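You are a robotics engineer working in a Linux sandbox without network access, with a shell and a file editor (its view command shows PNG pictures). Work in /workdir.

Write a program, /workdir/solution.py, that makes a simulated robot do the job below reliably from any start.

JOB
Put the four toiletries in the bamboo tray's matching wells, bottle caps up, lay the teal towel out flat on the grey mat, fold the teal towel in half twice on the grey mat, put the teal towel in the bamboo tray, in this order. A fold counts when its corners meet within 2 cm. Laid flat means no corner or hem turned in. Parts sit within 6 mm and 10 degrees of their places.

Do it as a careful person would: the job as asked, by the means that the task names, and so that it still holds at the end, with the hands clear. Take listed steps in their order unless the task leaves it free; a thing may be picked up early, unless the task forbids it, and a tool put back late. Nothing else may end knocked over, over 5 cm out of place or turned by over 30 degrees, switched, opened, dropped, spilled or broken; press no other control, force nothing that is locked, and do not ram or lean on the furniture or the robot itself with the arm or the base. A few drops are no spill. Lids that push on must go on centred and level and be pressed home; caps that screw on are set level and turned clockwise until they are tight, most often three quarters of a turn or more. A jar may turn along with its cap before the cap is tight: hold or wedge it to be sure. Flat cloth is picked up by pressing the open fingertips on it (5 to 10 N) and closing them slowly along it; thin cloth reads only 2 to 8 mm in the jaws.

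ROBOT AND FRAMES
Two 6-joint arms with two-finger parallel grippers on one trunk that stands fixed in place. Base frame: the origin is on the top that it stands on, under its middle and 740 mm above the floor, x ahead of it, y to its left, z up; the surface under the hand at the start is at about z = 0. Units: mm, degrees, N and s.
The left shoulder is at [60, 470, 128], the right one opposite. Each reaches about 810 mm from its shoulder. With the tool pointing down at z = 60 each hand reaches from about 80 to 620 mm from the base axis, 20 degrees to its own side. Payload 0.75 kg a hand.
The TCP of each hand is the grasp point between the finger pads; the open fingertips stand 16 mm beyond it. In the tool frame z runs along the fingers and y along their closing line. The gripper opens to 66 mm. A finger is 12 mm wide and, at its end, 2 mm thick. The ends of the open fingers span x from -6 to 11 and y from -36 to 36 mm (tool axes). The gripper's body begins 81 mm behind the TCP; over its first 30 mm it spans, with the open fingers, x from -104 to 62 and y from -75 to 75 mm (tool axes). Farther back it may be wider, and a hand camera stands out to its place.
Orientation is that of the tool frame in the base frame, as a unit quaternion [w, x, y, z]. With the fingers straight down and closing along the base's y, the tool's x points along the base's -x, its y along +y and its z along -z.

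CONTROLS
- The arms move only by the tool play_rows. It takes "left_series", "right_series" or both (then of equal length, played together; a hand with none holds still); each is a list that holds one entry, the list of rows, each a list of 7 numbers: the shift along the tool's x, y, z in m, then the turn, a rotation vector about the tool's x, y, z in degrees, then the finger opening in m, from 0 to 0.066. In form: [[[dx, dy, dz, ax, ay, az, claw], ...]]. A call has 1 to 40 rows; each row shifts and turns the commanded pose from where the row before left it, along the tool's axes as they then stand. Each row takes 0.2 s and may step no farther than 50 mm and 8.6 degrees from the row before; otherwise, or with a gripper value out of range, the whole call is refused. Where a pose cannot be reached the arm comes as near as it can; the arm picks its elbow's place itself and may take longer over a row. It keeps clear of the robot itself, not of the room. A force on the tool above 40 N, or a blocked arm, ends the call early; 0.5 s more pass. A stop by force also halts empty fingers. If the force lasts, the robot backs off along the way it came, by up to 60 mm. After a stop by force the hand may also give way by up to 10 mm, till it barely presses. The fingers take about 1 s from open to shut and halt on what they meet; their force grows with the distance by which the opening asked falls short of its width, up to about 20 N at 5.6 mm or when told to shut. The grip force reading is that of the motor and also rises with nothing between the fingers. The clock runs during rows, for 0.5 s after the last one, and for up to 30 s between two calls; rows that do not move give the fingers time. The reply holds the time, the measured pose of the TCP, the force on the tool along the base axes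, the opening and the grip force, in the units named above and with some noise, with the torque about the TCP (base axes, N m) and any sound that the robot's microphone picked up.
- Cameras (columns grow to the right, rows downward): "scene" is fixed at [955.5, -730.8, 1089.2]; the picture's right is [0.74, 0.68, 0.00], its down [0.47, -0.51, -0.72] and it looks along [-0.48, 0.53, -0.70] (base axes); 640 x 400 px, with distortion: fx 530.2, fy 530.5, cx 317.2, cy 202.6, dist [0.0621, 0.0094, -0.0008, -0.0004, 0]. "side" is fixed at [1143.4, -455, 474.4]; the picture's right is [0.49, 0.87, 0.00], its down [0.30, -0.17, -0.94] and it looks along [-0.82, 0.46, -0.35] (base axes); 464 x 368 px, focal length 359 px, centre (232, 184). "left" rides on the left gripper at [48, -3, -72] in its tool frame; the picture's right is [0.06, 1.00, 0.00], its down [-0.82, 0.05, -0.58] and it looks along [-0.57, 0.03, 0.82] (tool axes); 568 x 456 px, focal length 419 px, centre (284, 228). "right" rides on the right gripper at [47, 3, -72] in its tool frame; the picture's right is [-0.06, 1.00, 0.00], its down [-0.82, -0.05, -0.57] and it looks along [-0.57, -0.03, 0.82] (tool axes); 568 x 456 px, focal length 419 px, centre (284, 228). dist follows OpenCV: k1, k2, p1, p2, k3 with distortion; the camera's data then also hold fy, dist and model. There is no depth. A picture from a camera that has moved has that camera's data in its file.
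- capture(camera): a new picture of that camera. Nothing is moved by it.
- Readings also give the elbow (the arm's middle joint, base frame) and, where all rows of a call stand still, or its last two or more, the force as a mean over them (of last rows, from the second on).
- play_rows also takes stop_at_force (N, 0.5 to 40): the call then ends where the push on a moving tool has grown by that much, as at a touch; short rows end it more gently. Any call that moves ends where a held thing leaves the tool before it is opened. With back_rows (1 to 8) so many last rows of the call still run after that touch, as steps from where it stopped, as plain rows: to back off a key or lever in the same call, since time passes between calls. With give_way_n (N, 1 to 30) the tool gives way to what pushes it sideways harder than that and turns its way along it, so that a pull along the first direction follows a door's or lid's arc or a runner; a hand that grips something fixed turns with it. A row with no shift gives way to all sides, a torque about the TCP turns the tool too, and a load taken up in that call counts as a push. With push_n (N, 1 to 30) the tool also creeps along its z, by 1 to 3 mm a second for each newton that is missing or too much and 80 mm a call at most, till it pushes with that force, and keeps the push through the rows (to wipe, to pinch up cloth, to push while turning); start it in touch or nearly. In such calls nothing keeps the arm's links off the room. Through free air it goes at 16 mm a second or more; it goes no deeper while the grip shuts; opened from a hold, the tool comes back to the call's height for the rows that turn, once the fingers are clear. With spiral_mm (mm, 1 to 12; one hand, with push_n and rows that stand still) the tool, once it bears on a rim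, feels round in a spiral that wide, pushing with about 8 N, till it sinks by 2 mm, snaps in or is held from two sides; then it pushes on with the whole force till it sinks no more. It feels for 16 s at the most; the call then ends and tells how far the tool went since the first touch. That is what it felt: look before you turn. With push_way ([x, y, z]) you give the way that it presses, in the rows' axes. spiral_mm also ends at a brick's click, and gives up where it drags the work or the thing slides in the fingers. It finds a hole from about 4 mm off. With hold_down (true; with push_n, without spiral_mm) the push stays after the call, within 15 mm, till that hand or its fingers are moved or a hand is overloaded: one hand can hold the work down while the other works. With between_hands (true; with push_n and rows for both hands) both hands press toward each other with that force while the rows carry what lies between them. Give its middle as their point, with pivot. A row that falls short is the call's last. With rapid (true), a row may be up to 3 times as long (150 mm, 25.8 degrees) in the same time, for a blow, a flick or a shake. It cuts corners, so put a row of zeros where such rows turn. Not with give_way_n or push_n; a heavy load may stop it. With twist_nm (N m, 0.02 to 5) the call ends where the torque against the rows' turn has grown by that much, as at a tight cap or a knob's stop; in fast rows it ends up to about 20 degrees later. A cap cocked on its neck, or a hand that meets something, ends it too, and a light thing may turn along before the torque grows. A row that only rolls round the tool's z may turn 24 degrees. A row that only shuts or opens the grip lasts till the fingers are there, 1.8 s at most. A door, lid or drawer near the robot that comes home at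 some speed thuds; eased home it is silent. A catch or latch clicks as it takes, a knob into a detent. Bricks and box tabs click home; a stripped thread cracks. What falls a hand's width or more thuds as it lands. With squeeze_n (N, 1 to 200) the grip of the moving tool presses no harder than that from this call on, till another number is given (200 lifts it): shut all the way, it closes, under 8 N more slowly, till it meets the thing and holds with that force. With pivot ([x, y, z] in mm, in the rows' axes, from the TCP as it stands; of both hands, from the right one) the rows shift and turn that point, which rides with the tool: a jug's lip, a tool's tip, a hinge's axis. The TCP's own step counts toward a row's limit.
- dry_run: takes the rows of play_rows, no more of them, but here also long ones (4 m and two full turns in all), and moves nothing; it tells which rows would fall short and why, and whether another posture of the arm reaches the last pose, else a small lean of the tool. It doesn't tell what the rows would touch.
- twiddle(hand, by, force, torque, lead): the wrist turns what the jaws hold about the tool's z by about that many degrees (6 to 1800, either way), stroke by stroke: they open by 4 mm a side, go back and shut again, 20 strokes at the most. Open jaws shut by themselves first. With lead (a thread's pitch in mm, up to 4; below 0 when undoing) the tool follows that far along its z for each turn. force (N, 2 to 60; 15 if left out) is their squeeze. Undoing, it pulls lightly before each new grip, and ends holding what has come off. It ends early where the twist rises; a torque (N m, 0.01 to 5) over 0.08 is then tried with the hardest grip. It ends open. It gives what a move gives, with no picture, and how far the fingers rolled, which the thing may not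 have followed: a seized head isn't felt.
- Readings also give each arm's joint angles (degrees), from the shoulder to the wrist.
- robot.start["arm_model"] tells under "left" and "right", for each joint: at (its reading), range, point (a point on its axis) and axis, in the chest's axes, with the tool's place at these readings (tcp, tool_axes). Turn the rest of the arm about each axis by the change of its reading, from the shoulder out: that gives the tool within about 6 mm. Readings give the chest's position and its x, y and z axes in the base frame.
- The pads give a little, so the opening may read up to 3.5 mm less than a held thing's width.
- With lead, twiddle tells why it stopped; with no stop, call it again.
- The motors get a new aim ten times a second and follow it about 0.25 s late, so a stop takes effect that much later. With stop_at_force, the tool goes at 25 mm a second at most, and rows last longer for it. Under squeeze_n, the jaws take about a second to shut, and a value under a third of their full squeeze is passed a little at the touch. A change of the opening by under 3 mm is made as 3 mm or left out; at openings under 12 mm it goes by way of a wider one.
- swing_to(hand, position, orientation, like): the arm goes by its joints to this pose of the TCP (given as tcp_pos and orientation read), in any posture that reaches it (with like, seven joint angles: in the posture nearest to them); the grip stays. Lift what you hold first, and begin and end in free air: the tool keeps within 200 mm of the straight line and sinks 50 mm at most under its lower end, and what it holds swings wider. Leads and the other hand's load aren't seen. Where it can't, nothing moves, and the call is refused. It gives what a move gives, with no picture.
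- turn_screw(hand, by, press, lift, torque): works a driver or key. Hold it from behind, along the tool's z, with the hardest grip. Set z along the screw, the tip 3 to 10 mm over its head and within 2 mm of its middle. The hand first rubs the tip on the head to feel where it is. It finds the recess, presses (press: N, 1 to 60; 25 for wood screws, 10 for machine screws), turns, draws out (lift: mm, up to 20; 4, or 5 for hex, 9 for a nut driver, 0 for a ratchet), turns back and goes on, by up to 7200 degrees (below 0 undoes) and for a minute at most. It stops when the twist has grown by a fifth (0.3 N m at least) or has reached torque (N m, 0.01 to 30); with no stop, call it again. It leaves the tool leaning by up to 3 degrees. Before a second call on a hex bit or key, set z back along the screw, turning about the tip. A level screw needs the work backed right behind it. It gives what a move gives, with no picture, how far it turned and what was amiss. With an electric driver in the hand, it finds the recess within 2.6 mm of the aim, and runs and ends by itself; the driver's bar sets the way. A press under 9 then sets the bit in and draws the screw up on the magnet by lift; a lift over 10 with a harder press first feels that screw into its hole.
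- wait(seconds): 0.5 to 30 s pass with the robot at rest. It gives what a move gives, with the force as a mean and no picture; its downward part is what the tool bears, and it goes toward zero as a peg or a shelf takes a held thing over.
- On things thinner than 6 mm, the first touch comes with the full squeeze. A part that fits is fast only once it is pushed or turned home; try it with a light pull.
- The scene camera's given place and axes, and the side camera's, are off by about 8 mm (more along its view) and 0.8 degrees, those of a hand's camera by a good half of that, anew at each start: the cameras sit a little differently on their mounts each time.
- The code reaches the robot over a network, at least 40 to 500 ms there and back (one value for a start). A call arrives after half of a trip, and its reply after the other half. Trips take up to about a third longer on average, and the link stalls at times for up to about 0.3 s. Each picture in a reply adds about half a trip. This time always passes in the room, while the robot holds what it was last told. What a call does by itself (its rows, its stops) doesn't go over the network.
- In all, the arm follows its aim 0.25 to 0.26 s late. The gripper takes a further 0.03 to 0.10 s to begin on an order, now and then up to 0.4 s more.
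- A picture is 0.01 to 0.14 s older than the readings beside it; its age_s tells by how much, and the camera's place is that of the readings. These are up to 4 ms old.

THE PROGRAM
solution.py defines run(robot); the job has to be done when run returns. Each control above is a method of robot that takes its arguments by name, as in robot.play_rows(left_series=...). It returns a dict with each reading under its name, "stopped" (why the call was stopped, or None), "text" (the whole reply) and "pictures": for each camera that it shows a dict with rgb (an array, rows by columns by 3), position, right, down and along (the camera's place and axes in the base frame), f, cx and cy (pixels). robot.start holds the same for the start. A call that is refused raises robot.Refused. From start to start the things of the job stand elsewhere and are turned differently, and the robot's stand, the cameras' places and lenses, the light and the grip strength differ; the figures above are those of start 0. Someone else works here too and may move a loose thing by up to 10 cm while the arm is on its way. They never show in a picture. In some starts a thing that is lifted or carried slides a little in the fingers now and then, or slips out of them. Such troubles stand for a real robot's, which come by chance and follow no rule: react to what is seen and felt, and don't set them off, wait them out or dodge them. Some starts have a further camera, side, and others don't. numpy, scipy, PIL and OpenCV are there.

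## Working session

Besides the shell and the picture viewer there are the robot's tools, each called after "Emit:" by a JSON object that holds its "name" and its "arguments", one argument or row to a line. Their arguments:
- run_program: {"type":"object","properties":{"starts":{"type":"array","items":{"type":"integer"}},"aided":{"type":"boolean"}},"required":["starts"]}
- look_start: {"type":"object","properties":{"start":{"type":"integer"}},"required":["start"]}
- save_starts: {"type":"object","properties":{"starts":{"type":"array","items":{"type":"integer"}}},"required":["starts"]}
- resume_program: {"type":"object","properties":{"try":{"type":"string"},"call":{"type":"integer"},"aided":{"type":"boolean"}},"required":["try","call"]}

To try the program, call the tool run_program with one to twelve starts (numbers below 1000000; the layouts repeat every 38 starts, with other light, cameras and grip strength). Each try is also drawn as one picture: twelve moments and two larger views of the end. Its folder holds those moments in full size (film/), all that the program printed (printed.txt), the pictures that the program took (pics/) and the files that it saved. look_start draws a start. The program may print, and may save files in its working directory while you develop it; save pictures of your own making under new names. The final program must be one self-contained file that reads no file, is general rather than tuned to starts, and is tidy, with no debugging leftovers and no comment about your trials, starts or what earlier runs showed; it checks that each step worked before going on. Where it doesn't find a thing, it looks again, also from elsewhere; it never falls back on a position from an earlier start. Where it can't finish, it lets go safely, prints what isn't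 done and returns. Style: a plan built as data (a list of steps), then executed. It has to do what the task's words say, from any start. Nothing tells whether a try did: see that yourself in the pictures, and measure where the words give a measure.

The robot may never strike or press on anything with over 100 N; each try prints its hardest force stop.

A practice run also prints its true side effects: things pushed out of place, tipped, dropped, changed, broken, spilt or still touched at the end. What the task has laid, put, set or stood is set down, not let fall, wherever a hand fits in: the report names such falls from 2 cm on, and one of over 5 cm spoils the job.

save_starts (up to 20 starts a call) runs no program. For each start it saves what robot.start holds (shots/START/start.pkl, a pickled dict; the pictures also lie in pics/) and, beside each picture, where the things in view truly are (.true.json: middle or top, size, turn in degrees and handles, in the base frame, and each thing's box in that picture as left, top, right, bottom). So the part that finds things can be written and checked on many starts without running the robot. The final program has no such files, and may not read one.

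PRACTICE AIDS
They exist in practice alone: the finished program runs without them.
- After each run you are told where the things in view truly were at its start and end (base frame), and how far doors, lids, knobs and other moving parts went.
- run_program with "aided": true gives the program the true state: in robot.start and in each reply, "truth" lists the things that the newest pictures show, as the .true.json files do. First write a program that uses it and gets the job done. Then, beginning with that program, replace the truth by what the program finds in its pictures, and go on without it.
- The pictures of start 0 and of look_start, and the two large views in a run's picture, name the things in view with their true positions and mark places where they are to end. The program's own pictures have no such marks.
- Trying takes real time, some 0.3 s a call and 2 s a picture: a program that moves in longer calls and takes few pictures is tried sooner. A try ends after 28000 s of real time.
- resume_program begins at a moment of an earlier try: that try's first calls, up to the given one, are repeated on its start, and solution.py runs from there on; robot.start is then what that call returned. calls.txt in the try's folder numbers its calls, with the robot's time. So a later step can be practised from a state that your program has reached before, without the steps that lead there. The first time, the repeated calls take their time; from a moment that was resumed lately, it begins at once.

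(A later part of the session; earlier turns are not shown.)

```bash
cd /workdir; cat src/20_arm.py; cat src/90_plan.py
```

```text
# ---------------------------------------------------------------- arms

UPPER_ARM = np.array([59.55, 0.0, 300.0])
FOREARM = 300.0
WRIST_TO_TCP = 199.75
FINGER_TIP = 16.0
OPEN = 66.0
ELBOW_ROOM = 92.0
JOINT_RANGE = np.radians([[-120, 120], [-30, 68], [22, 160], [-120, 120], [8, 124], [-171, 171]])
ROW_TIME = 0.2
STIFFNESS = np.array([300.0, 300.0, 280.0, 70.0, 70.0, 70.0])  # N m per radian
PALM = [[x, y, -96] for x in (-86, -42, 0, 44) for y in (-57, -19, 19, 57)] + [[52, 0, -75]]
TIP = pose(np.eye(3), [4.0, 0.0, FINGER_TIP])  # the middle between the fingertips, in the tool frame


class Arm:
    """Kinematics of one arm, with the errors of its readings and the lag of its soft joints."""

    def __init__(self, hand, start):
        self.hand = hand
        self.sense = -1.0 if hand == "left" else 1.0
        self.shoulder = np.add(start["arm_model"][hand]["point"][1], start["chest position"]).round()
        self.errors = np.zeros(18)  # joint zeros, then shift and turn of the camera's mount and of the arm's foot
        self.wall = np.inf  # its y
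        self.take(start)
        self.command, self.push, self.led = self.joints.copy(), 0.0, np.zeros(6)
        self.opening = min(self.gap, OPEN)
        self.given_mount = inverse(self.read_pose) @ given_camera_pose(start["pictures"][hand])

    def take(self, reply):
        w, x, y, z = reply[self.hand + "_orientation"]
        self.read_pose = pose(Rotation.from_quat([x, y, z, w]).as_matrix(), reply[self.hand + "_tcp_pos"])
        self.gap, self.bearing = reply[self.hand + "_finger_gap"], reply[self.hand + "_wrist_force"][2]
        coarse = np.radians(np.delete(reply[self.hand + "_joint angles"], 2))
        slopes = np.column_stack([self.links(coarse + 1e-4 * axis)[2][:3, 3] - self.links(coarse)[2][:3, 3] for axis in np.eye(6)]) / 1e-4
        miss = self.read_pose[:3, 3] - self.links(coarse)[2][:3, 3]
        self.joints = coarse + slopes.T @ np.linalg.solve(slopes @ slopes.T + 200 ** 2 * np.eye(3), miss)  # the angles are read rounded

    def links(self, joints):
        """Elbow, wrist and tool pose as the motors would read them."""
        upper = spin(2, self.sense * joints[0]) @ spin(1, joints[1])
        fore = upper @ spin(1, joints[2])
        tool = fore @ spin(2, self.sense * joints[3]) @ spin(1, joints[4]) @ spin(2, self.sense * joints[5])
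        elbow = self.shoulder + upper @ UPPER_ARM
        wrist = elbow + fore[:, 2] * FOREARM
        return elbow, wrist, pose(tool, wrist + tool[:, 2] * WRIST_TO_TCP)

    def read_inverse(self, tool):
        """Joints, elbow up, at which the motors read this pose; None if it is too far."""
        wrist = tool[:3, 3] - tool[:3, 2] * WRIST_TO_TCP - self.shoulder
        upper, span = length(UPPER_ARM), length(wrist)
        cosine = (span ** 2 - upper ** 2 - FOREARM ** 2) / (2 * upper * FOREARM)
        if abs(cosine) > 1:
            return None
        bend, crank, swivel = np.arccos(cosine), np.arctan2(UPPER_ARM[0], UPPER_ARM[2]), np.arctan2(wrist[1], wrist[0])
        raised = np.arccos(wrist[2] / span) - np.arctan2(FOREARM * np.sin(bend), upper + FOREARM * cosine)
        rest = (spin(2, swivel) @ spin(1, raised + bend)).T @ tool[:3, :3]
        return np.array([self.sense * swivel, raised - crank, bend + crank, self.sense * np.arctan2(rest[1, 2], rest[0, 2]),
                         np.arccos(np.clip(rest[2, 2], -1, 1)), self.sense * np.arctan2(rest[2, 1], -rest[2, 0])])

    def foot(self, errors):
        pivot = pose(np.eye(3), at_height(self.shoulder, 0))
        return pivot @ nudge(errors[12:]) @ inverse(pivot)

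    def true_pose(self, joints, errors=None):
        errors = self.errors if errors is None else errors
        return self.foot(errors) @ self.links(joints + np.radians(errors[:6]))[2]

    def mount(self, errors=None):
        """The camera's pose in the tool frame."""
        return self.given_mount @ nudge((self.errors if errors is None else errors)[6:12])

    @property
    def pose(self):
        return self.true_pose(self.joints)

    @property
    def tip(self):
        return self.pose @ TIP

    def solve(self, tool):
        """Readings at which the tool truly has this pose; None if the arm cannot take it."""
        joints = self.read_inverse(inverse(self.foot(self.errors)) @ tool)
        if joints is None:
            return None
        joints = joints - np.radians(self.errors[:6])
        inside = np.all(joints > JOINT_RANGE[:, 0]) and np.all(joints < JOINT_RANGE[:, 1])
        return joints if inside and self.links(joints)[0][1] < self.wall - ELBOW_ROOM else None

    def leant(self, position, rotation, most=90, spare=2):
        """The tool pose with the fingertips at a position and this rotation, leant to or from the shoulder as little as the arm needs."""
        axis = along(heading(np.subtract(position, self.shoulder)) - 90.0)
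        for lean in sorted(range(-most, most + 1, 2), key=abs):
            tools = [pose(turn((lean + more) * axis) @ rotation, position) @ inverse(TIP) for more in (0, -spare, spare)]
            if all(joints is not None and abs(joints[3]) < np.radians(95) for joints in map(self.solve, tools)):
                return tools[0]
        raise Failed(f"the {self.hand} hand cannot reach {np.round(position)}")

    def raised(self, tool, height):
        """A tool pose with its fingertips brought to a height."""
        return self.leant(at_height((tool @ TIP)[:3, 3], height), tool[:3, :3])

    def track(self, poses):
        """Readings along a way through poses: the fingertips go straight where they can, the tool turns as the joints do."""
        track = [self.joints]
        for tool in poses:
            first, last = track[-1], self.solve(tool)
            if last is None:
                raise Failed(f"the {self.hand} hand cannot reach {tool[:3, 3].round()}")
            shares = np.linspace(0, 1, 13)[1:]
            curved = [first + share * (last - first) for share in shares]
            start, end = (self.true_pose(first) @ TIP)[:3, 3], (tool @ TIP)[:3, 3]
            straight = [self.solve(pose(self.true_pose(joints)[:3, :3], start + share * (end - start)) @ inverse(TIP))
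                        for share, joints in zip(shares, curved)]
            track += straight if all(joints is not None and np.abs(joints - other).max() < 0.6
                                     for joints, other in zip(straight, curved)) else curved
        return np.array(track)

    def balls(self, joints):
        """Middles and radii of balls that fill the forearm and the hand."""
        elbow, wrist, tool = self.links(joints)
        spine = np.r_[np.linspace(elbow, wrist, 8), carry(tool, [[0, 0, -155], [0, 0, -110], [0, 0, -45], [0, 0, -10]])]
        return np.r_[spine, carry(tool, PALM)], np.r_[np.full(len(spine), 48.0), np.full(len(PALM), 24.0)]

    def softness(self, joints):
        """How far weight pulls each joint from its command, and how far friction lets it lag."""
        out = length((self.links(joints)[1] - self.shoulder)[:2])
        return np.radians([[0, 0.00235 * out, 0.47, 0, 0, 0], [0.14, 0.2 + 0.0014 * out, 0.48, 0.15, 0.28, 0.17]])

    def flex(self, joints, push):
        """How far beyond its reading each joint has to be commanded for the fingertips to push down with a force."""
        def height(values):
            return carry(self.links(values)[2], TIP[:3, 3])[2]
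        return np.array([height(joints) - height(joints + 1e-4 * axis) for axis in np.eye(6)]) * 10 * push / STIFFNESS

    def commands(self, path, push=0.0):
        """Joint commands that lead the soft joints, against weight and friction, along a path of readings."""
        sag, friction = self.softness(self.joints)
        lead = self.command - self.joints + sag - self.flex(self.joints, self.push)
        extra = np.zeros(6)  # how much more than expected a joint lags in the way that it was last led
        if self.push:
            lead = np.clip(lead, -friction, friction)
        else:
            surplus = lead - np.where(self.led, self.led * friction, np.clip(lead, -friction, friction))
            extra = np.clip(surplus / 2, -0.004, 0.004) * np.abs(self.led)
            self.command, lead = self.command - surplus + extra, lead - surplus + extra
        last, result = self.joints, []
        for index, joints in enumerate(path):
            sag, friction = self.softness(joints)
            low, high = -friction + extra * (self.led < 0), friction + extra * (self.led > 0)
            lead = np.clip(lead + 12 * (joints - last), low, high)
            result.append(joints - sag + lead + (self.flex(joints, push) if push and (self.push or index >= len(path) - 2) else 0))
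            last = joints
        self.push, self.led = push, (1.0 * (lead > high - 1e-4) - (lead < low + 1e-4)) * (push == 0)
        return result

    def stopped(self):
        """After a stop, the command holds the arm where it is."""
        self.command, self.push, self.led = self.joints - self.softness(self.joints)[0], 0.0, np.zeros(6)

    def rows(self, commands, openings):
        poses = [self.links(joints)[2] for joints in [self.command] + commands]
        steps = [inverse(a) @ b for a, b in zip(poses, poses[1:])]
        return [[float(v) for v in (*step[:3, 3] / 1000, *turn_of(step[:3, :3]), opening / 1000)]
                for step, opening in zip(steps, openings)]


class Rig:
    """Moves the two arms in true coordinates and takes pictures."""

    def __init__(self, robot):
        self.robot = robot
        self.arms = {hand: Arm(hand, robot.start) for hand in HANDS}
        self.scene_error = np.zeros(6)

    def take(self, reply):
        for arm in self.arms.values():
            arm.take(reply)
        return reply

    def move(self, ways, speed=200.0, openings=None, rest=0, push=0.0, **options):
        """Takes each hand through its poses (as many for each), in step; returns why it stopped, or None."""
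        tracks = {hand: self.arms[hand].track(way if isinstance(way, list) else [way]) for hand, way in ways.items()}
        self.keep_apart(tracks)
        tools = [[self.arms[hand].links(joints)[2] for joints in track] for hand, track in tracks.items()]
        times = np.max([[max(length(b[:3, 3] - a[:3, 3]) / speed, length(turn_of(a[:3, :3].T @ b[:3, :3])) / 34, 1e-6)
                         for a, b in zip(series, series[1:])] for series in tools], axis=0)
        times = np.r_[0, np.cumsum(times)]
        count = int(np.ceil(times[-1] / ROW_TIME + 1.2))
        pace = np.minimum(1, np.minimum(np.arange(count) + 1.0, count - np.arange(count) - 0.4) / 2)
        marks = np.r_[np.cumsum(pace) / pace.sum(), np.ones(rest)] * times[-1]
        paths = {hand: np.column_stack([np.interp(marks, times, column) for column in track.T]) for hand, track in tracks.items()}
        return self.play({hand: self.arms[hand].commands(path, push) for hand, path in paths.items()}, openings, **options)

    def room_between(self, joints):
        """The least distance between the two arms at these readings; an arm without any stands where it is."""
        (left, left_radii), (right, right_radii) = (arm.balls(joints.get(hand, arm.joints)) for hand, arm in self.arms.items())
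        return (cdist(left, right) - left_radii[:, None] - right_radii).min()

    def keep_apart(self, tracks):
        rooms = [self.room_between(dict(zip(tracks, joints))) for joints in list(zip(*tracks.values()))[::3]]
        if min(rooms) < min(rooms[0] - 1, 5):
            raise Failed("the arms would meet")

    def press(self, hands, push):
        """Bears down with a force on what the fingertips touch."""
        self.play({hand: self.arms[hand].commands([self.arms[hand].joints] * 2, push) for hand in hands})

    def play(self, commands, openings=None, **options):
        while True:
            long = [index for hand, series in commands.items() for index, row in enumerate(self.arms[hand].rows(series, np.zeros(len(series))))
                    if length(row[:3]) > 0.049 or length(row[3:6]) > 8.4]
            if not long:
                break
            commands = {hand: series[:long[0]] + [(([self.arms[hand].command] + series)[long[0]] + series[long[0]]) / 2] + series[long[0]:]
                        for hand, series in commands.items()}
        rows = {}
        for hand, series in commands.items():
            arm = self.arms[hand]
            final = (openings or {}).get(hand, arm.opening)
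            rows[hand] = arm.rows(series, np.linspace(arm.opening, final, len(series) + 1)[1:])
            arm.opening = final
        count = len(next(iter(rows.values())))
        for part in np.array_split(np.arange(count), int(np.ceil(count / 40))):
            series = {hand + "_series": [[rows[hand][i] for i in part]] for hand in rows}
            try:
                reply = self.take(self.robot.play_rows(**series, **options))
            except self.robot.Refused as refusal:
                raise Failed(f"a move was refused: {refusal}") from refusal
            stopped = reply["stopped"] or next((f"{name}: {reply[name]}" for name in reply if "out of reach" in name), None)
            for hand in rows:
                self.arms[hand].command = commands[hand][part[-1]]
            if stopped:
                for arm in self.arms.values():
                    arm.stopped()
                return stopped
        return None

    def grip(self, openings, seconds=0.2, **options):
        """Works the fingers while the arms stand still."""
        count = max(1, round(seconds / ROW_TIME))
        return self.play({hand: [self.arms[hand].command] * count for hand in openings}, openings, **options)

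    def look(self, camera):
        return View(self, camera, self.robot.capture(camera=camera)["pictures"][camera])


# ---------------------------------------------------------------- the plan

@dataclass
class Step:
    """An action that is tried until its check holds, and how to let go if it fails. One that follows starts from the result of the step before."""
    name: str
    act: Callable
    is_done: Callable
    let_go: Callable
    tries: int
    follows: bool = False


def make_plan(rig):
    survey = Survey(rig)
    toiletries = Toiletries(rig, survey)
    towel = Towel(rig, survey, toiletries)
    put_down = towel.hands.put_down
    return [Step("find the mat and the tray", survey.measure, survey.is_sound, put_down, 3),
            Step("put the toiletries in their wells", toiletries.move_one, toiletries.are_in, toiletries.release, 14),
            Step("lay the towel out flat on the mat", towel.open_up, towel.is_flat, put_down, 60),
            Step("fold the towel in half", towel.fold_along, towel.is_folded_once, put_down, 7, follows=True),
            Step("fold the towel in half again", towel.fold_across, towel.is_folded_twice, put_down, 7, follows=True),
            Step("put the towel in the tray", towel.pack, towel.is_packed, put_down, 7, follows=True),
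            Step("leave the toiletries in their wells", toiletries.move_one, toiletries.are_still_in, toiletries.release, 4)]


def execute(plan):
    """Works through the steps, going back where a result has come undone; gives the steps that are not done."""
    index = 0
    while index < len(plan):
        step = plan[index]
        try:
            if step.is_done():
                print("done:", step.name)
                note("DONE", step.name, step_note(plan))
                index += 1
                continue
            if step.follows and not plan[index - 1].is_done():
                print("to do again:", plan[index - 1].name)
                note("BACK", plan[index - 1].name)
                index -= 1
                continue
            if step.tries > 0:
                step.act()
        except (Failed, ValueError) as failure:
            print(f"{step.name}: {failure}")
            note("FAILED", failure)
            try:
                step.let_go()
            except Failed as further:
                print(f"letting go: {further}")
                note("FAILED again", further)
        if step.tries == 0:
            break
        step.tries -= 1
    return plan[index:]


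def run(robot):
    left = execute(make_plan(Rig(robot)))
    print("not done: " + "; ".join(step.name for step in left) if left else "the job is done")
```

```bash
cd /workdir; cat src/50_things.py; cat src/60_toiletries.py
```

```text
# ---------------------------------------------------------------- toiletries: shapes and grasps

def rounded_box(size, radius):
    """Points on the corners of a box with rounded edges that stands on the origin."""
    ball = np.array([along(yaw) * np.cos(tilt) + UP * np.sin(tilt) for yaw in range(0, 360, 30) for tilt in np.radians(range(-90, 91, 30))])
    corners = np.array(list(itertools.product((-1, 1), repeat=3))) * (np.array(size) / 2 - radius) + UP * size[2] / 2
    return (corners[:, None] + radius * ball).reshape(-1, 3)


def rings(*profile):
    return np.array([radius * along(yaw) + UP * z for radius, z in profile for yaw in range(0, 360, 10)])


@dataclass(frozen=True, eq=False)
class Kind:
    """A toiletry. Its own frame lies in the middle of its foot and has the tray's axes when it stands in its well."""
    name: str
    size: tuple
    parts: list  # convex parts, each in front of the next: (points, colours)
    badge: tuple  # the colour that gives it away, and how high that is
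    wells: list
    floor: float
    grip_height: float
    grip_yaws: tuple
    round: bool = False


SOAP = Kind("soap", (62.0, 46.0, 22.0), [(rounded_box((62, 46, 22), 2.5), ["pink"])], ("pink", 18.0), [SOAP_WELL], 16.0, 11.0, (0, 180))
CARTON = Kind("toothpaste", (20.0, 40.0, 75.0), [(rounded_box((20, 40, 0.2), 0.1) + UP * 74.8, ["white"]),
                                                  (rounded_box((20, 40, 75), 0.8), ["white", "red"])], ("red", 68.0),
              [CARTON_WELL], TRAY_FLOOR, 38.0, (0, 90, 180, 270))
BOTTLE = Kind("shampoo", (30.0, 30.0, 78.0), [(rings((9.6, 62.5), (9.6, 77.2), (8.8, 78)), ["white"]),
                                               (rings((14.5, 0), (15, 0.5), (15, 54.8), (10, 62.5)), ["glossy"])], ("green", 38.0),
              BOTTLE_WELLS, TRAY_FLOOR, 32.0, tuple(range(0, 360, 15)), round=True)
KINDS = (BOTTLE, SOAP, CARTON)
CAP_HEIGHT, CAP_WIDTH = 71.0, 19.2
FINGER_ROOM = 9.0
FINGER_POINTS = np.array([piece[i] + share * (piece[j] - piece[i]) for piece in FINGER_PIECES for share in np.linspace(0, 1, 6)
                          for i in range(len(piece) - 4) for j in range(i // 4 * 4 + 4, i // 4 * 4 + 8)])
BODY_POINTS = np.concatenate(BODY_PIECES)


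def hand_points(opening):
    """Points on the outside of a hand, in its tool frame."""
    finger = FINGER_POINTS + [0, opening / 2, 0]
    return np.r_[finger, finger * [1, -1, 1], BODY_POINTS]


@dataclass(eq=False)
class Thing:
    kind: Kind
    pose: np.ndarray

    @property
    def middle(self):
        return carry(self.pose, [0, 0, self.kind.size[2] / 2])

    @property
    def upright(self):
        return self.pose[2, 2] > np.cos(np.radians(8))

    @property
    def ground(self):
        """The height of its lowest point."""
        return min(carry(self.pose, points)[:, 2].min() for points, _ in self.kind.parts)

    def resting(self, level=0.0):
        """The same thing, raised or lowered to touch a level."""
        return Thing(self.kind, shifted(self.pose, UP * (level - self.ground)))

    def outline(self):
        """Points on its outside, in its own frame."""
        x, y, z = self.kind.size
        points = box_points([-x / 2, -y / 2, 0], [x / 2, y / 2, z], 10)
        if self.kind.round:
            points[:, :2] *= np.minimum(1, x / 2 / np.maximum(length(points[:, :2]), 1))[:, None]
        return points

    def distance(self, points):
        half = np.array(self.kind.size) / 2
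        local = np.abs(carry(inverse(self.pose), points) - [0, 0, half[2]])
        if self.kind.round:
            local[..., 0], local[..., 1] = length(local[..., :2]), 0
        return length(np.maximum(local - half, 0)) + np.minimum((local - half).max(axis=-1), 0)

    def width(self, tool):
        """Its width along a tool's closing line."""
        line = np.abs(self.pose[:3, :3].T @ tool[:3, 1])
        return self.kind.size[0] + line[2] * self.kind.size[2] / 2 if self.kind.round else float(line @ self.kind.size)

    def handles(self, second):
        """Where to grip it: the fingertips' place, their yaw and its width there. The second handles are a box's other sides or a bottle's cap."""
        kind, axes = self.kind, self.pose[:3, :3]
        if self.upright:
            point, yaws = carry(self.pose, UP * kind.grip_height), heading(axes[:, 0]) + np.array(kind.grip_yaws)
        else:
            longest = axes[:, np.argmax(length(axes[:2].T) * kind.size)]
            point, yaws = self.middle + 8 * axes[:, 2] * (kind is not SOAP), heading(longest) + np.array([0, 180])
            point[2] = max(point[2] - 8, self.ground + 5)
        if second and kind.round:
            return [(carry(self.pose, UP * CAP_HEIGHT) - 6 * UP, yaw, CAP_WIDTH) for yaw in yaws if not self.upright]
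        return [(point, yaw, self.width(pointing(yaw))) for yaw in yaws + 90 * second]

    def tilted(self, tool, tilt, opening):
        """A tool's pose turned round the thing, so that one finger stands lower, and drawn back from the ground as far as the hold allows."""
        tip = (tool @ TIP)[:3, 3]
        rotation, pivot = turn(tilt * np.cross(tool[:3, 1], UP)), at_height(tip, self.middle[2])
        tool = pose(rotation, pivot - rotation @ pivot) @ tool
        needed = (self.ground + 1.5 - carry(tool, hand_points(opening))[:, 2].min()) / rotation[2, 2]
        return shifted(tool, rotation[:, 2] * max(0, min(needed, pivot[2] - tip[2] - 2)))


def clearance(points, things, tray):
    """The least distance of points from the things, the tray and the wall; negative under the table's top."""
    local = carry(inverse(tray), points)
    over_rim = np.maximum(local[:, 2] - TRAY_RIM, 0)
    outside = length(np.maximum(np.abs(local[:, :2]) - TRAY_HALF, 0))
    in_bay = np.maximum(np.min(np.array(TOWEL_BAY_SIZE) / 2 - np.abs(local[:, :2] - TOWEL_BAY[:2]), axis=1), 0)
    over_floor = local[:, 2] - TRAY_FLOOR * (outside == 0)
    return min([np.hypot(outside + in_bay, over_rim).min(), 3 * over_floor.min(), tray[1, 3] + WALL_BEYOND_TRAY - points[:, 1].max()]
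               + [thing.distance(points).min() for thing in things])


# ---------------------------------------------------------------- putting the toiletries in

# Where the left hand looks for toiletries from: x and y from the tray's middle, height of the fingertips, yaw and lean.
WELLS_VIEW = (-100, -100, 200, 0, -10)
SEARCH_VIEWS = [[WELLS_VIEW, (70, -130, 220, 0, 10), (70, -10, 220, 0, 10), (70, 70, 220, 35, 8), (20, 100, 220, 85, 5)],
                [(-60, 100, 220, 100, 0), (120, 130, 200, 140, -10), (0, 120, 230, -90, -10), (130, -40, 200, -80, -5),
                 (0, -120, 230, -90, 0), (-60, -230, 220, 0, -5)]]
SPARE_SPOTS = [(0, 140), (0, 60), (-70, 140), (70, 170)]  # from the mat's middle
OVER_THINGS = 108.0
GOOD_MATCH, SURE_MATCH = 0.55, 0.77
LEAST_HOLD = 13.0
# Manners of grasping: whether by a thing's second handles, the tilt of the closing line, and the room that each finger is given.
PLAIN = [(False, 0, FINGER_ROOM)]
AWKWARD = list(itertools.product((False, True), (0, -12, 12, -21, 21, -29, 29, -38, 38), (7.0, 4.0)))


@dataclass(eq=False)
class Transfer:
    """A way to move a thing: the tool's pose in the thing's frame as it closes and as it holds, and the thing's goal in the tray's frame."""
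    thing: Thing
    approach: np.ndarray
    grasp: np.ndarray
    width: float
    opening: float
    cost: float
    goal: np.ndarray = None
    well: np.ndarray = None


class Toiletries:
    """Finds the toiletries and moves them into their wells with the left hand."""

    def __init__(self, rig, survey):
        self.rig, self.survey, self.arm = rig, survey, rig.arms["left"]
        self.things, self.stale = [], True

    def well_of(self, thing):
        local = inverse(self.survey.tray) @ thing.pose
        turned = 0 if thing.kind.round else abs(wrapped(heading(local[:, 0]), 180))
        if thing.upright and turned < 8 and abs(local[2, 3] - thing.kind.floor) < 4:
            return next((well for well in thing.kind.wells if length(local[:2, 3] - well[:2]) < 5), None)
        return None

    def loose(self):
        return [thing for thing in self.things if self.well_of(thing) is None]

    def others(self, thing):
        return [other for other in self.things if other is not thing]

    def missing(self, kind):
        return len(kind.wells) - sum(thing.kind is kind for thing in self.things)

    # ------------------------------------------------------------ moving among them

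    def travel(self, goal, heights=(OVER_THINGS,), load=None, opening=None, speed=200.0):
        """Takes the hand to a pose by the first way that is clear: straight or round by the towel's bay, low or high."""
        arm, tray = self.arm, self.survey.tray
        points = hand_points(max(arm.opening, opening or 0, arm.gap))
        if load:
            points = np.r_[points, carry(inverse(arm.pose) @ load.pose, load.outline())]
        ways = []
        for height, route in itertools.product(heights, ([], [0], [1], [0, 1])):
            try:
                ends = [arm.raised(tool, max(height, (tool @ TIP)[2, 3])) for tool in (arm.pose, goal)]
                bay = at_height(carry(tray, [30, 25, 0]), min((tool @ TIP)[2, 3] for tool in ends))
                way = ends[:1] + [arm.leant(bay, ends[k][:3, :3]) for k in route] + ends[1:]
                room = min(clearance(carry(arm.true_pose(joints), points), self.others(load), tray) for joints in arm.track(way)[12:])
            except Failed:
                continue
            ways.append((room, way))
            if room >= 8:
                break
        if not ways:
            raise Failed("there is no way for the left hand")
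        self.move(max(ways, key=lambda pair: pair[0])[1] + [goal], speed=speed, openings=opening and {"left": opening})

    def move(self, way, **options):
        stopped = self.rig.move({"left": way}, rest=1, **options)
        if stopped:
            raise Failed(stopped)

    def look_from(self, x, y, z, yaw, lean):
        self.travel(self.arm.leant(self.survey.tray[:3, 3] + [x, y, z], pointing(yaw, lean)), opening=OPEN)
        return self.rig.look("left")

    # ------------------------------------------------------------ finding them

    def look_round(self, places, views=()):
        """Adds the views from some places to others, and measures the tray anew."""
        views = [*views, *(self.look_from(*place) for place in places)]
        if not self.follow_tray(views, 20 * len(views)):
            self.survey.find_tray(self.rig.look("scene"))
            self.follow_tray(views, 0)
        return views

    def find(self):
        """Looks about until all four are found, in their wells or elsewhere."""
        views = []
        for places in SEARCH_VIEWS:
            views = self.look_round(places, views)
            self.things = []
            for kind, well in ((kind, well) for kind in KINDS for well in kind.wells):
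                thing, score = self.seated(kind, well, views)
                if score > GOOD_MATCH and self.well_of(thing) is well:
                    self.things.append(thing)
            for fallen, kind in itertools.product((False, True)[:1 + (len(views) > len(places))], KINDS):
                self.things += self.recognise(kind, views, fallen) if self.missing(kind) else []
            if not any(self.missing(kind) for kind in KINDS):
                self.stale = False
                return
        raise Failed("not found: " + ", ".join(kind.name for kind in KINDS if self.missing(kind)))

    def recognise(self, kind, views, fallen):
        """The things of a kind that are still missing, as far as the views show them."""
        sightings = [(place, view) for view in views for place in badges(kind, view, fallen, self.things)
                     if TABLE_AREA[0][0] < place[0] < TABLE_AREA[1][0] and abs(place[1]) < TABLE_AREA[1][1]]
        if kind is CARTON and not fallen:
            sightings += [(place, None) for place in white_posts(views, self.things)]
        apart, found = 45 if fallen else 12, []
        while sightings:
            near = max(([pair for pair in sightings if length(pair[0] - place) < apart] for place, _ in sightings), key=len)
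            sightings = [pair for pair in sightings if all(pair is not other for other in near)]
            place = np.mean([place for place, _ in near], axis=0)
            on_tray = np.abs(carry(inverse(self.survey.tray), place)[:2]).max() < TRAY_HALF
            shown = sorted({view for _, view in near}, key=lambda view: length(view.pose[:3, 3] - place))[:3] if fallen else views
            for level in (TRAY_FLOOR, TRAY_RIM) if on_tray else (0,):
                frames = resting_poses(kind, place + UP * level, fallen)
                found.append(locate(kind, frames, 34 if fallen else 16, shown, self.things, 5.0 if fallen else 3.0))
        result = []
        for thing, score in sorted(found, key=lambda pair: -pair[1]):
            note("  cand", kind.name, fallen, thing.middle, round(thing.pose[2, 2], 2), score)
            needed = SURE_MATCH if fallen or thing.pose[2, 3] > 3 else GOOD_MATCH + 0.1
            if score > needed and all(other.distance(thing.middle) > 5 for other in self.things + result):
                result.append(thing)
        return result[:self.missing(kind)]

    def seated(self, kind, well, views):
        """The thing that stands in a well, and how well the views bear that out."""
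        frame = shifted(self.survey.tray @ flat_pose(*well[:2], 0), UP * kind.floor)
        frame, score = refine(kind, frame, np.eye(3), [2, 2, 2, 2, 2, 0.01 if kind.round else 2], views, self.things)
        colour, height = kind.badge
        ring = carry(frame, rings((min(kind.size[:2]) / 2 - 1, height)))
        coloured = max(np.mean(view.at(view.paint[colour], view.project(ring)) & view.inside(view.project(ring))) for view in views)
        return Thing(kind, frame), score * (coloured > 0.15 or kind is CARTON)

    def follow_tray(self, views, enough):
        """Measures the tray anew, and with it what stands in it, if the views show enough of its edges."""
        tray, agreeing = sight_tray(self.survey.tray, views, self.things, [6, 6, 0.5, 1], [22, 14, 7, 3, 2])
        note("follow", tray[:2, 3] - self.survey.tray[:2, 3], agreeing)
        if agreeing >= enough:
            seated, before = [thing for thing in self.things if self.well_of(thing) is not None], self.survey.tray
            self.survey.tray_place = np.r_[tray[:2, 3], heading(tray[:, 0])]
            for thing in seated:
                thing.pose = self.survey.tray @ inverse(before) @ thing.pose
        return agreeing >= enough

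    # ------------------------------------------------------------ choosing what to do

    def grasps(self, thing, leans, manners=PLAIN):
        """The grasps that the hand can take on a thing without touching or enclosing anything else."""
        most_tilt = 0 if thing.middle[2] - thing.ground > 25 else 40 if thing.kind.round else 12
        for second, tilt, finger_room in manners:
            for (point, yaw, width), lean in itertools.product(thing.handles(second), leans):
                level = pose(pointing(yaw, lean), point + UP * abs(lean) / 12 * (not thing.upright)) @ inverse(TIP)
                opening = min(OPEN, width + 2 * finger_room)
                if abs(tilt) > most_tilt or opening < width + 3:
                    continue
                wanted = thing.tilted(level, tilt, opening) if tilt else level
                try:
                    tool = self.arm.leant((wanted @ TIP)[:3, 3], wanted[:3, :3], most=8)
                except Failed:
                    continue
                between = TIP[:3, 3] + np.linspace([0, -opening / 2, 0], [0, opening / 2, 0], 20)
                room, inside = (clearance(carry(tool, points), self.others(thing), self.survey.tray) for points in (hand_points(opening), between))
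                if room > 1 and inside > 0:
                    cost = (-3 * min(room, 18) + 0.5 * (abs(lean) + abs(tilt)) + 2 * length(turn_of(tool[:3, :3].T @ wanted[:3, :3]))
                            + 0.05 * abs(np.degrees(self.arm.solve(tool)[5] - self.arm.joints[5])) + 0.8 * abs(width - min(thing.kind.size[:2]))
                            + 2 * (width + 2 * FINGER_ROOM - opening))
                    yield Transfer(thing, inverse(thing.pose) @ wanted, inverse(thing.pose) @ level, width, opening, cost), room

    def with_goals(self, transfer, goals, well=None):
        """The transfer with each of these goals at which the hand can set the thing down."""
        arm, tray, thing = self.arm, self.survey.tray, transfer.thing
        roll = arm.solve(self.grasp_pose(transfer))[5]
        for goal in goals:
            tool = tray @ goal @ transfer.grasp
            joints = [arm.solve(shifted(tool, UP * z)) for z in (0, 35)]
            if all(values is not None for values in joints):
                points = carry(tool, hand_points(transfer.opening))
                room = min([other.distance(points).min() for other in self.others(thing)] + [14])
                if well is None:
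                    room = min(room, clearance(np.r_[points, carry(tray @ goal, thing.outline()) + UP * 5], self.others(thing), tray))
                cost = (-3 * room + 0.05 * abs(np.degrees(joints[0][5] - roll)) + 0.5 * max(0, np.degrees(max(abs(roll), abs(joints[0][5]))) - 150)
                        + 0.1 * length(thing.middle - carry(tray, goal[:3, 3])))
                if room > 3:
                    yield replace(transfer, cost=transfer.cost + cost, goal=goal, well=well)

    def spare_goals(self, thing, rotation):
        """Poses, in the tray's frame, in which a thing may rest on a spare spot of the mat, tipped as by this rotation."""
        tipped = Thing(thing.kind, pose(rotation, np.zeros(3))).resting()
        return [inverse(self.survey.tray) @ self.survey.mat @ flat_pose(x, y, yaw) @ shifted(tipped.pose, -at_height(tipped.middle, 0))
                for x, y in SPARE_SPOTS for yaw in range(0, 360, 30)]

    def into_well(self, thing):
        taken = [self.well_of(other) for other in self.things]
        well = next(well for well in thing.kind.wells if all(well is not other for other in taken))
        for transfer, room in self.grasps(thing, (0, -8, 8, 16, 24)) if thing.upright else []:
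            yaws = np.arange(0, 360, 90) - heading(-transfer.grasp[:, 0]) if thing.kind.round else (0, 180)
            if room > 3 or thing.kind is SOAP:
                yield from self.with_goals(transfer, [shifted(flat_pose(*well[:2], yaw), UP * thing.kind.floor) for yaw in yaws], well)

    def stood_up(self, thing):
        for transfer, _ in self.grasps(thing, (0, -12, 12, -24, 24, -34, 34, -42, 42, -50, 50)):
            if abs(transfer.grasp[2, 1]) < 0.2:
                yield from self.with_goals(transfer, self.spare_goals(thing, np.eye(3)))

    def moved_aside(self, thing, leans=(0, -12, 12, -24, 24), manners=PLAIN):
        transfers = sorted((transfer for transfer, _ in self.grasps(thing, leans, manners)), key=lambda transfer: transfer.cost)[:12]
        goals = [goal for goal in self.spare_goals(thing, thing.pose[:3, :3])
                 if transfers and (thing.upright or any(self.stood_up(Thing(thing.kind, self.survey.tray @ goal))))]
        for option in (option for transfer in transfers for option in self.with_goals(transfer, goals)):
            placed = Thing(thing.kind, self.survey.tray @ option.goal)
            option.cost += 60 * abs(unit(at_height(placed.middle - self.arm.shoulder, 0)) @ placed.pose[:3, 2])
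            yield option

    def worked_free(self, thing):
        """Transfers for a thing that lies close to the tray, to the wall or to the end of the arm's reach."""
        return self.moved_aside(thing, (0, -12, 12, -24, 24, -36, 36), AWKWARD)

    def choose(self):
        """The best next transfer: into a well, else upright onto the mat, else just to where there is room."""
        for ways in (self.into_well, self.stood_up, self.moved_aside, self.worked_free):
            best = min((transfer for thing in self.loose() for transfer in ways(thing)), key=lambda transfer: transfer.cost, default=None)
            if best:
                note("choose", ways.__name__, best.thing.kind.name, (self.grasp_pose(best) @ TIP)[:3, 3], self.grasp_pose(best)[:3, 2], round(best.cost))
                return best
        raise Failed("the hand finds no hold on the " + self.loose()[0].kind.name)

    # ------------------------------------------------------------ taking and setting down

    def grasp_pose(self, transfer):
        wanted = transfer.thing.pose @ transfer.approach
        return self.arm.leant((wanted @ TIP)[:3, 3], wanted[:3, :3], most=12)

    def pick(self, transfer):
        """Looks at a thing from close by, takes it and checks the grip; gives its pose in the tool frame."""
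        arm, thing = self.arm, transfer.thing
        above = arm.raised(self.grasp_pose(transfer), OVER_THINGS + max(0, thing.pose[2, 3] - 10))
        back = arm.raised(shifted(above, 25 * unit(at_height(above[:3, 0], 0))), (above @ TIP)[2, 3])
        self.travel(back if clearance(carry(back, hand_points(OPEN)), self.others(thing), self.survey.tray) > 12 else above, opening=OPEN)
        view = self.rig.look("left")
        if view.inside(view.project(thing.middle), 10):
            turns = range(-12, 13, 4) if thing.upright and not thing.kind.round else [0]
            seen, score = locate(thing.kind, [thing.pose @ flat_pose(0, 0, yaw) for yaw in turns], 9, [view], self.others(thing), width=4.0)
            note("close", thing.kind.name, seen.middle - thing.middle, score)
            if score < GOOD_MATCH:
                raise Failed(f"the {thing.kind.name} is no longer where it was seen")
            thing.pose = seen.pose if thing.upright else shifted(thing.pose, at_height(seen.middle - thing.middle, 0))
        tool, top = self.grasp_pose(transfer), carry(thing.pose, thing.outline())[:, 2].max()
        tip, line = (tool @ TIP)[:3, 3], (thing.pose @ transfer.approach)[:3, 1]
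        rise = (UP - line[2] * line) / (1 - line[2] ** 2)  # the fingers come down square to their closing line
        self.move([above, arm.leant(tip + (top + 18 - tip[2]) * rise, tool[:3, :3])], speed=120, openings={"left": transfer.opening})
        self.move(arm.leant(tip + 8 * rise, tool[:3, :3]), speed=55)
        self.move(tool, speed=30)
        note("at", arm.pose[:3, 3] - tool[:3, 3])
        self.rig.grip({"left": 0}, 0.6)
        note("grip", arm.gap, thing.width(tool))
        if not min(transfer.width, *thing.kind.size) - 4.5 < arm.gap < thing.width(thing.pose @ transfer.approach) + 1.5:
            raise Failed(f"the fingers did not close on the {thing.kind.name}")
        held = inverse(arm.pose) @ thing.pose
        held = pose(turn(np.degrees(np.cross(held[:3, :3] @ transfer.grasp[:3, 1], [0, 1, 0]))), np.zeros(3)) @ held
        held[1, 3] -= Thing(thing.kind, held).middle[1]
        thing.pose = arm.pose @ held
        return held

    def measure_hold(self, thing, held, view):
        """The thing's pose in the tool frame as the hand's camera shows it, even if it has slid or turned in the fingers."""
        tool, kind = self.arm.pose, thing.kind
        if self.arm.gap < LEAST_HOLD:
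            raise Failed(f"the {kind.name} has slipped out of the fingers")
        spread = [3, 1, 3, 0.7, 4, 0.7]
        frame, score = refine(kind, tool @ held, tool[:3, :3], spread, [view], reaches=(10, 5, 3, 2))
        for angles, enough, lead in (([0], 0.88, 0.03), (range(-36, 37, 4), 0.72, 0.15)):
            if score < enough:
                tipped = [tool @ nudge([0, 0, 0, 0, angle, 0]) @ held for angle in angles]
                guesses = search(kind, tipped, tool[:3, :3].T[[0, 2]], 22, [view], 6.0)[:3]
                other = max((refine(kind, guess, tool[:3, :3], spread, [view], reaches=(10, 5, 3, 2)) for guess in guesses), key=lambda pair: pair[1])
                frame, score = other if other[1] > score + lead else (frame, score)
        note("hold", (inverse(tool) @ frame)[:3, 3] - held[:3, 3], turn_of((inverse(tool) @ frame @ inverse(held))[:3, :3]), score)
        thing.pose = frame if score > 0.45 else tool @ held
        return inverse(tool) @ thing.pose

    def carry_to(self, transfer, held, height):
        """Carries the held thing, as low as the way allows, until it hangs over its goal with its lowest point at a height."""
        thing = transfer.thing
        thing.pose = self.arm.pose @ held
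        tool = Thing(thing.kind, self.survey.tray @ transfer.goal).resting(height).pose @ inverse(held)
        hanging = max(self.arm.tip[2, 3] - carry(thing.pose, thing.outline())[:, 2].min(), (tool @ TIP)[2, 3] - height)
        self.travel(tool, [hanging + TRAY_RIM + 14, hanging + OVER_THINGS - 10], load=thing, speed=130)

    def let_go(self):
        self.rig.grip({"left": min(OPEN, self.arm.gap + 12)}, 0.6)
        tool = self.arm.pose
        self.move([self.arm.raised(tool, (tool @ TIP)[2, 3] + 25), self.arm.raised(tool, max(OVER_THINGS, (tool @ TIP)[2, 3] + 25))], speed=100)
        self.rig.grip({"left": OPEN})

    def set_aside(self, transfer, held):
        """Sets the held thing down on the mat."""
        thing = transfer.thing
        self.carry_to(transfer, held, 20)
        held = self.measure_hold(thing, held, self.rig.look("left"))
        for height in (6, 0.5):
            self.move(Thing(thing.kind, self.survey.tray @ transfer.goal).resting(height).pose @ inverse(held), speed=30)
        thing.pose = self.survey.tray @ transfer.goal
        self.let_go()
        self.stale = not thing.upright

    def line_up(self, transfer, held, offset):
        """Comes down in steps to just over the well, by what the camera shows of the thing and the tray."""
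        tray = self.survey.tray
        for height, look in ((12, True), (7, True), (4.5, False), (2.5, False)):
            if look:
                view = self.rig.look("left")
                held = self.measure_hold(transfer.thing, held, view)
                tray = sight_tray(tray, [view], self.things, [1.5, 1.5, 0.7, 0.4], [12, 6, 3, 2])[0]
                note("tray", carry(tray, transfer.well) - carry(self.survey.tray, transfer.well))
            seat = shifted(tray @ transfer.goal, [*offset, 0]) @ inverse(held)
            self.move(shifted(seat, UP * (TRAY_RIM + height - transfer.thing.kind.floor)), speed=25)
        note("lined", (self.arm.pose @ held)[:3, 3] - (seat @ held)[:3, 3] - UP * (TRAY_RIM + height - transfer.thing.kind.floor))
        return held, seat

    def set_in(self, transfer, held):
        """Lowers the held thing into its well, feeling whether it enters, and checks that it stands there."""
        arm, thing, kind = self.arm, transfer.thing, transfer.thing.kind
        self.carry_to(transfer, held, TRAY_RIM + 20)
        for offset in [(0, 0), (0, 0), (1.5, 0.7), (-1.5, -0.7)]:
            held, seat = self.line_up(transfer, held, offset)
            lowest = max(0.5, TRAY_RIM + 1.5 - (seat @ TIP)[2, 3])
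            entered = shifted(seat, UP * max(lowest, TRAY_RIM - 8 - kind.floor))
            self.rig.move({"left": entered}, speed=20, rest=1)
            foot = (entered @ held)[:3, 3]
            held = self.measure_hold(thing, held, self.rig.look("left"))
            short = (arm.pose @ held)[:3, 3] - foot
            note("entered", short)
            if short[2] < 3.5 and length(short[:2]) < 3.5:
                break
            self.move(shifted(seat, UP * (TRAY_RIM + 18 - kind.floor)), speed=40)
        else:
            spare = replace(transfer, approach=inverse(held), grasp=inverse(held))
            thing.pose = arm.pose @ held
            for option in sorted(self.with_goals(spare, self.spare_goals(thing, np.eye(3))), key=lambda option: option.cost)[:1]:
                self.set_aside(option, held)
            raise Failed(f"the {kind.name} does not go into its well")
        self.rig.move({"left": shifted(seat, UP * lowest)}, speed=30, rest=1)
        thing.pose = self.survey.tray @ transfer.goal
        self.let_go()
        view = self.rig.look("left")
        self.follow_tray([view], 30)
        self.things.remove(thing)
        seen, score = self.seated(kind, transfer.well, [view])
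        self.things.append(seen)
        note("seated", seen.pose[:3, 3] - thing.pose[:3, 3], turn_of(seen.pose[:3, :3]), score)
        if score < GOOD_MATCH or self.well_of(seen) is None:
            raise Failed(f"the {kind.name} is not seen in its well")

    # ------------------------------------------------------------ steps of the plan

    def move_one(self):
        """Puts a thing in its well, or else sets it down where it can be gripped better."""
        transfer = self.choose()
        (self.set_aside if transfer.well is None else self.set_in)(transfer, self.pick(transfer))

    def are_in(self):
        if self.stale:
            self.find()
            note("found", *[f"{thing.kind.name} {thing.middle.round()} {thing.pose[2, 2]:.1f} {self.well_of(thing) is not None}" for thing in self.things])
        return not self.loose()

    def are_still_in(self):
        self.stale = True
        return self.are_in()

    def release(self):
        self.stale = True
        if self.arm.opening < OPEN:
            self.let_go()
```

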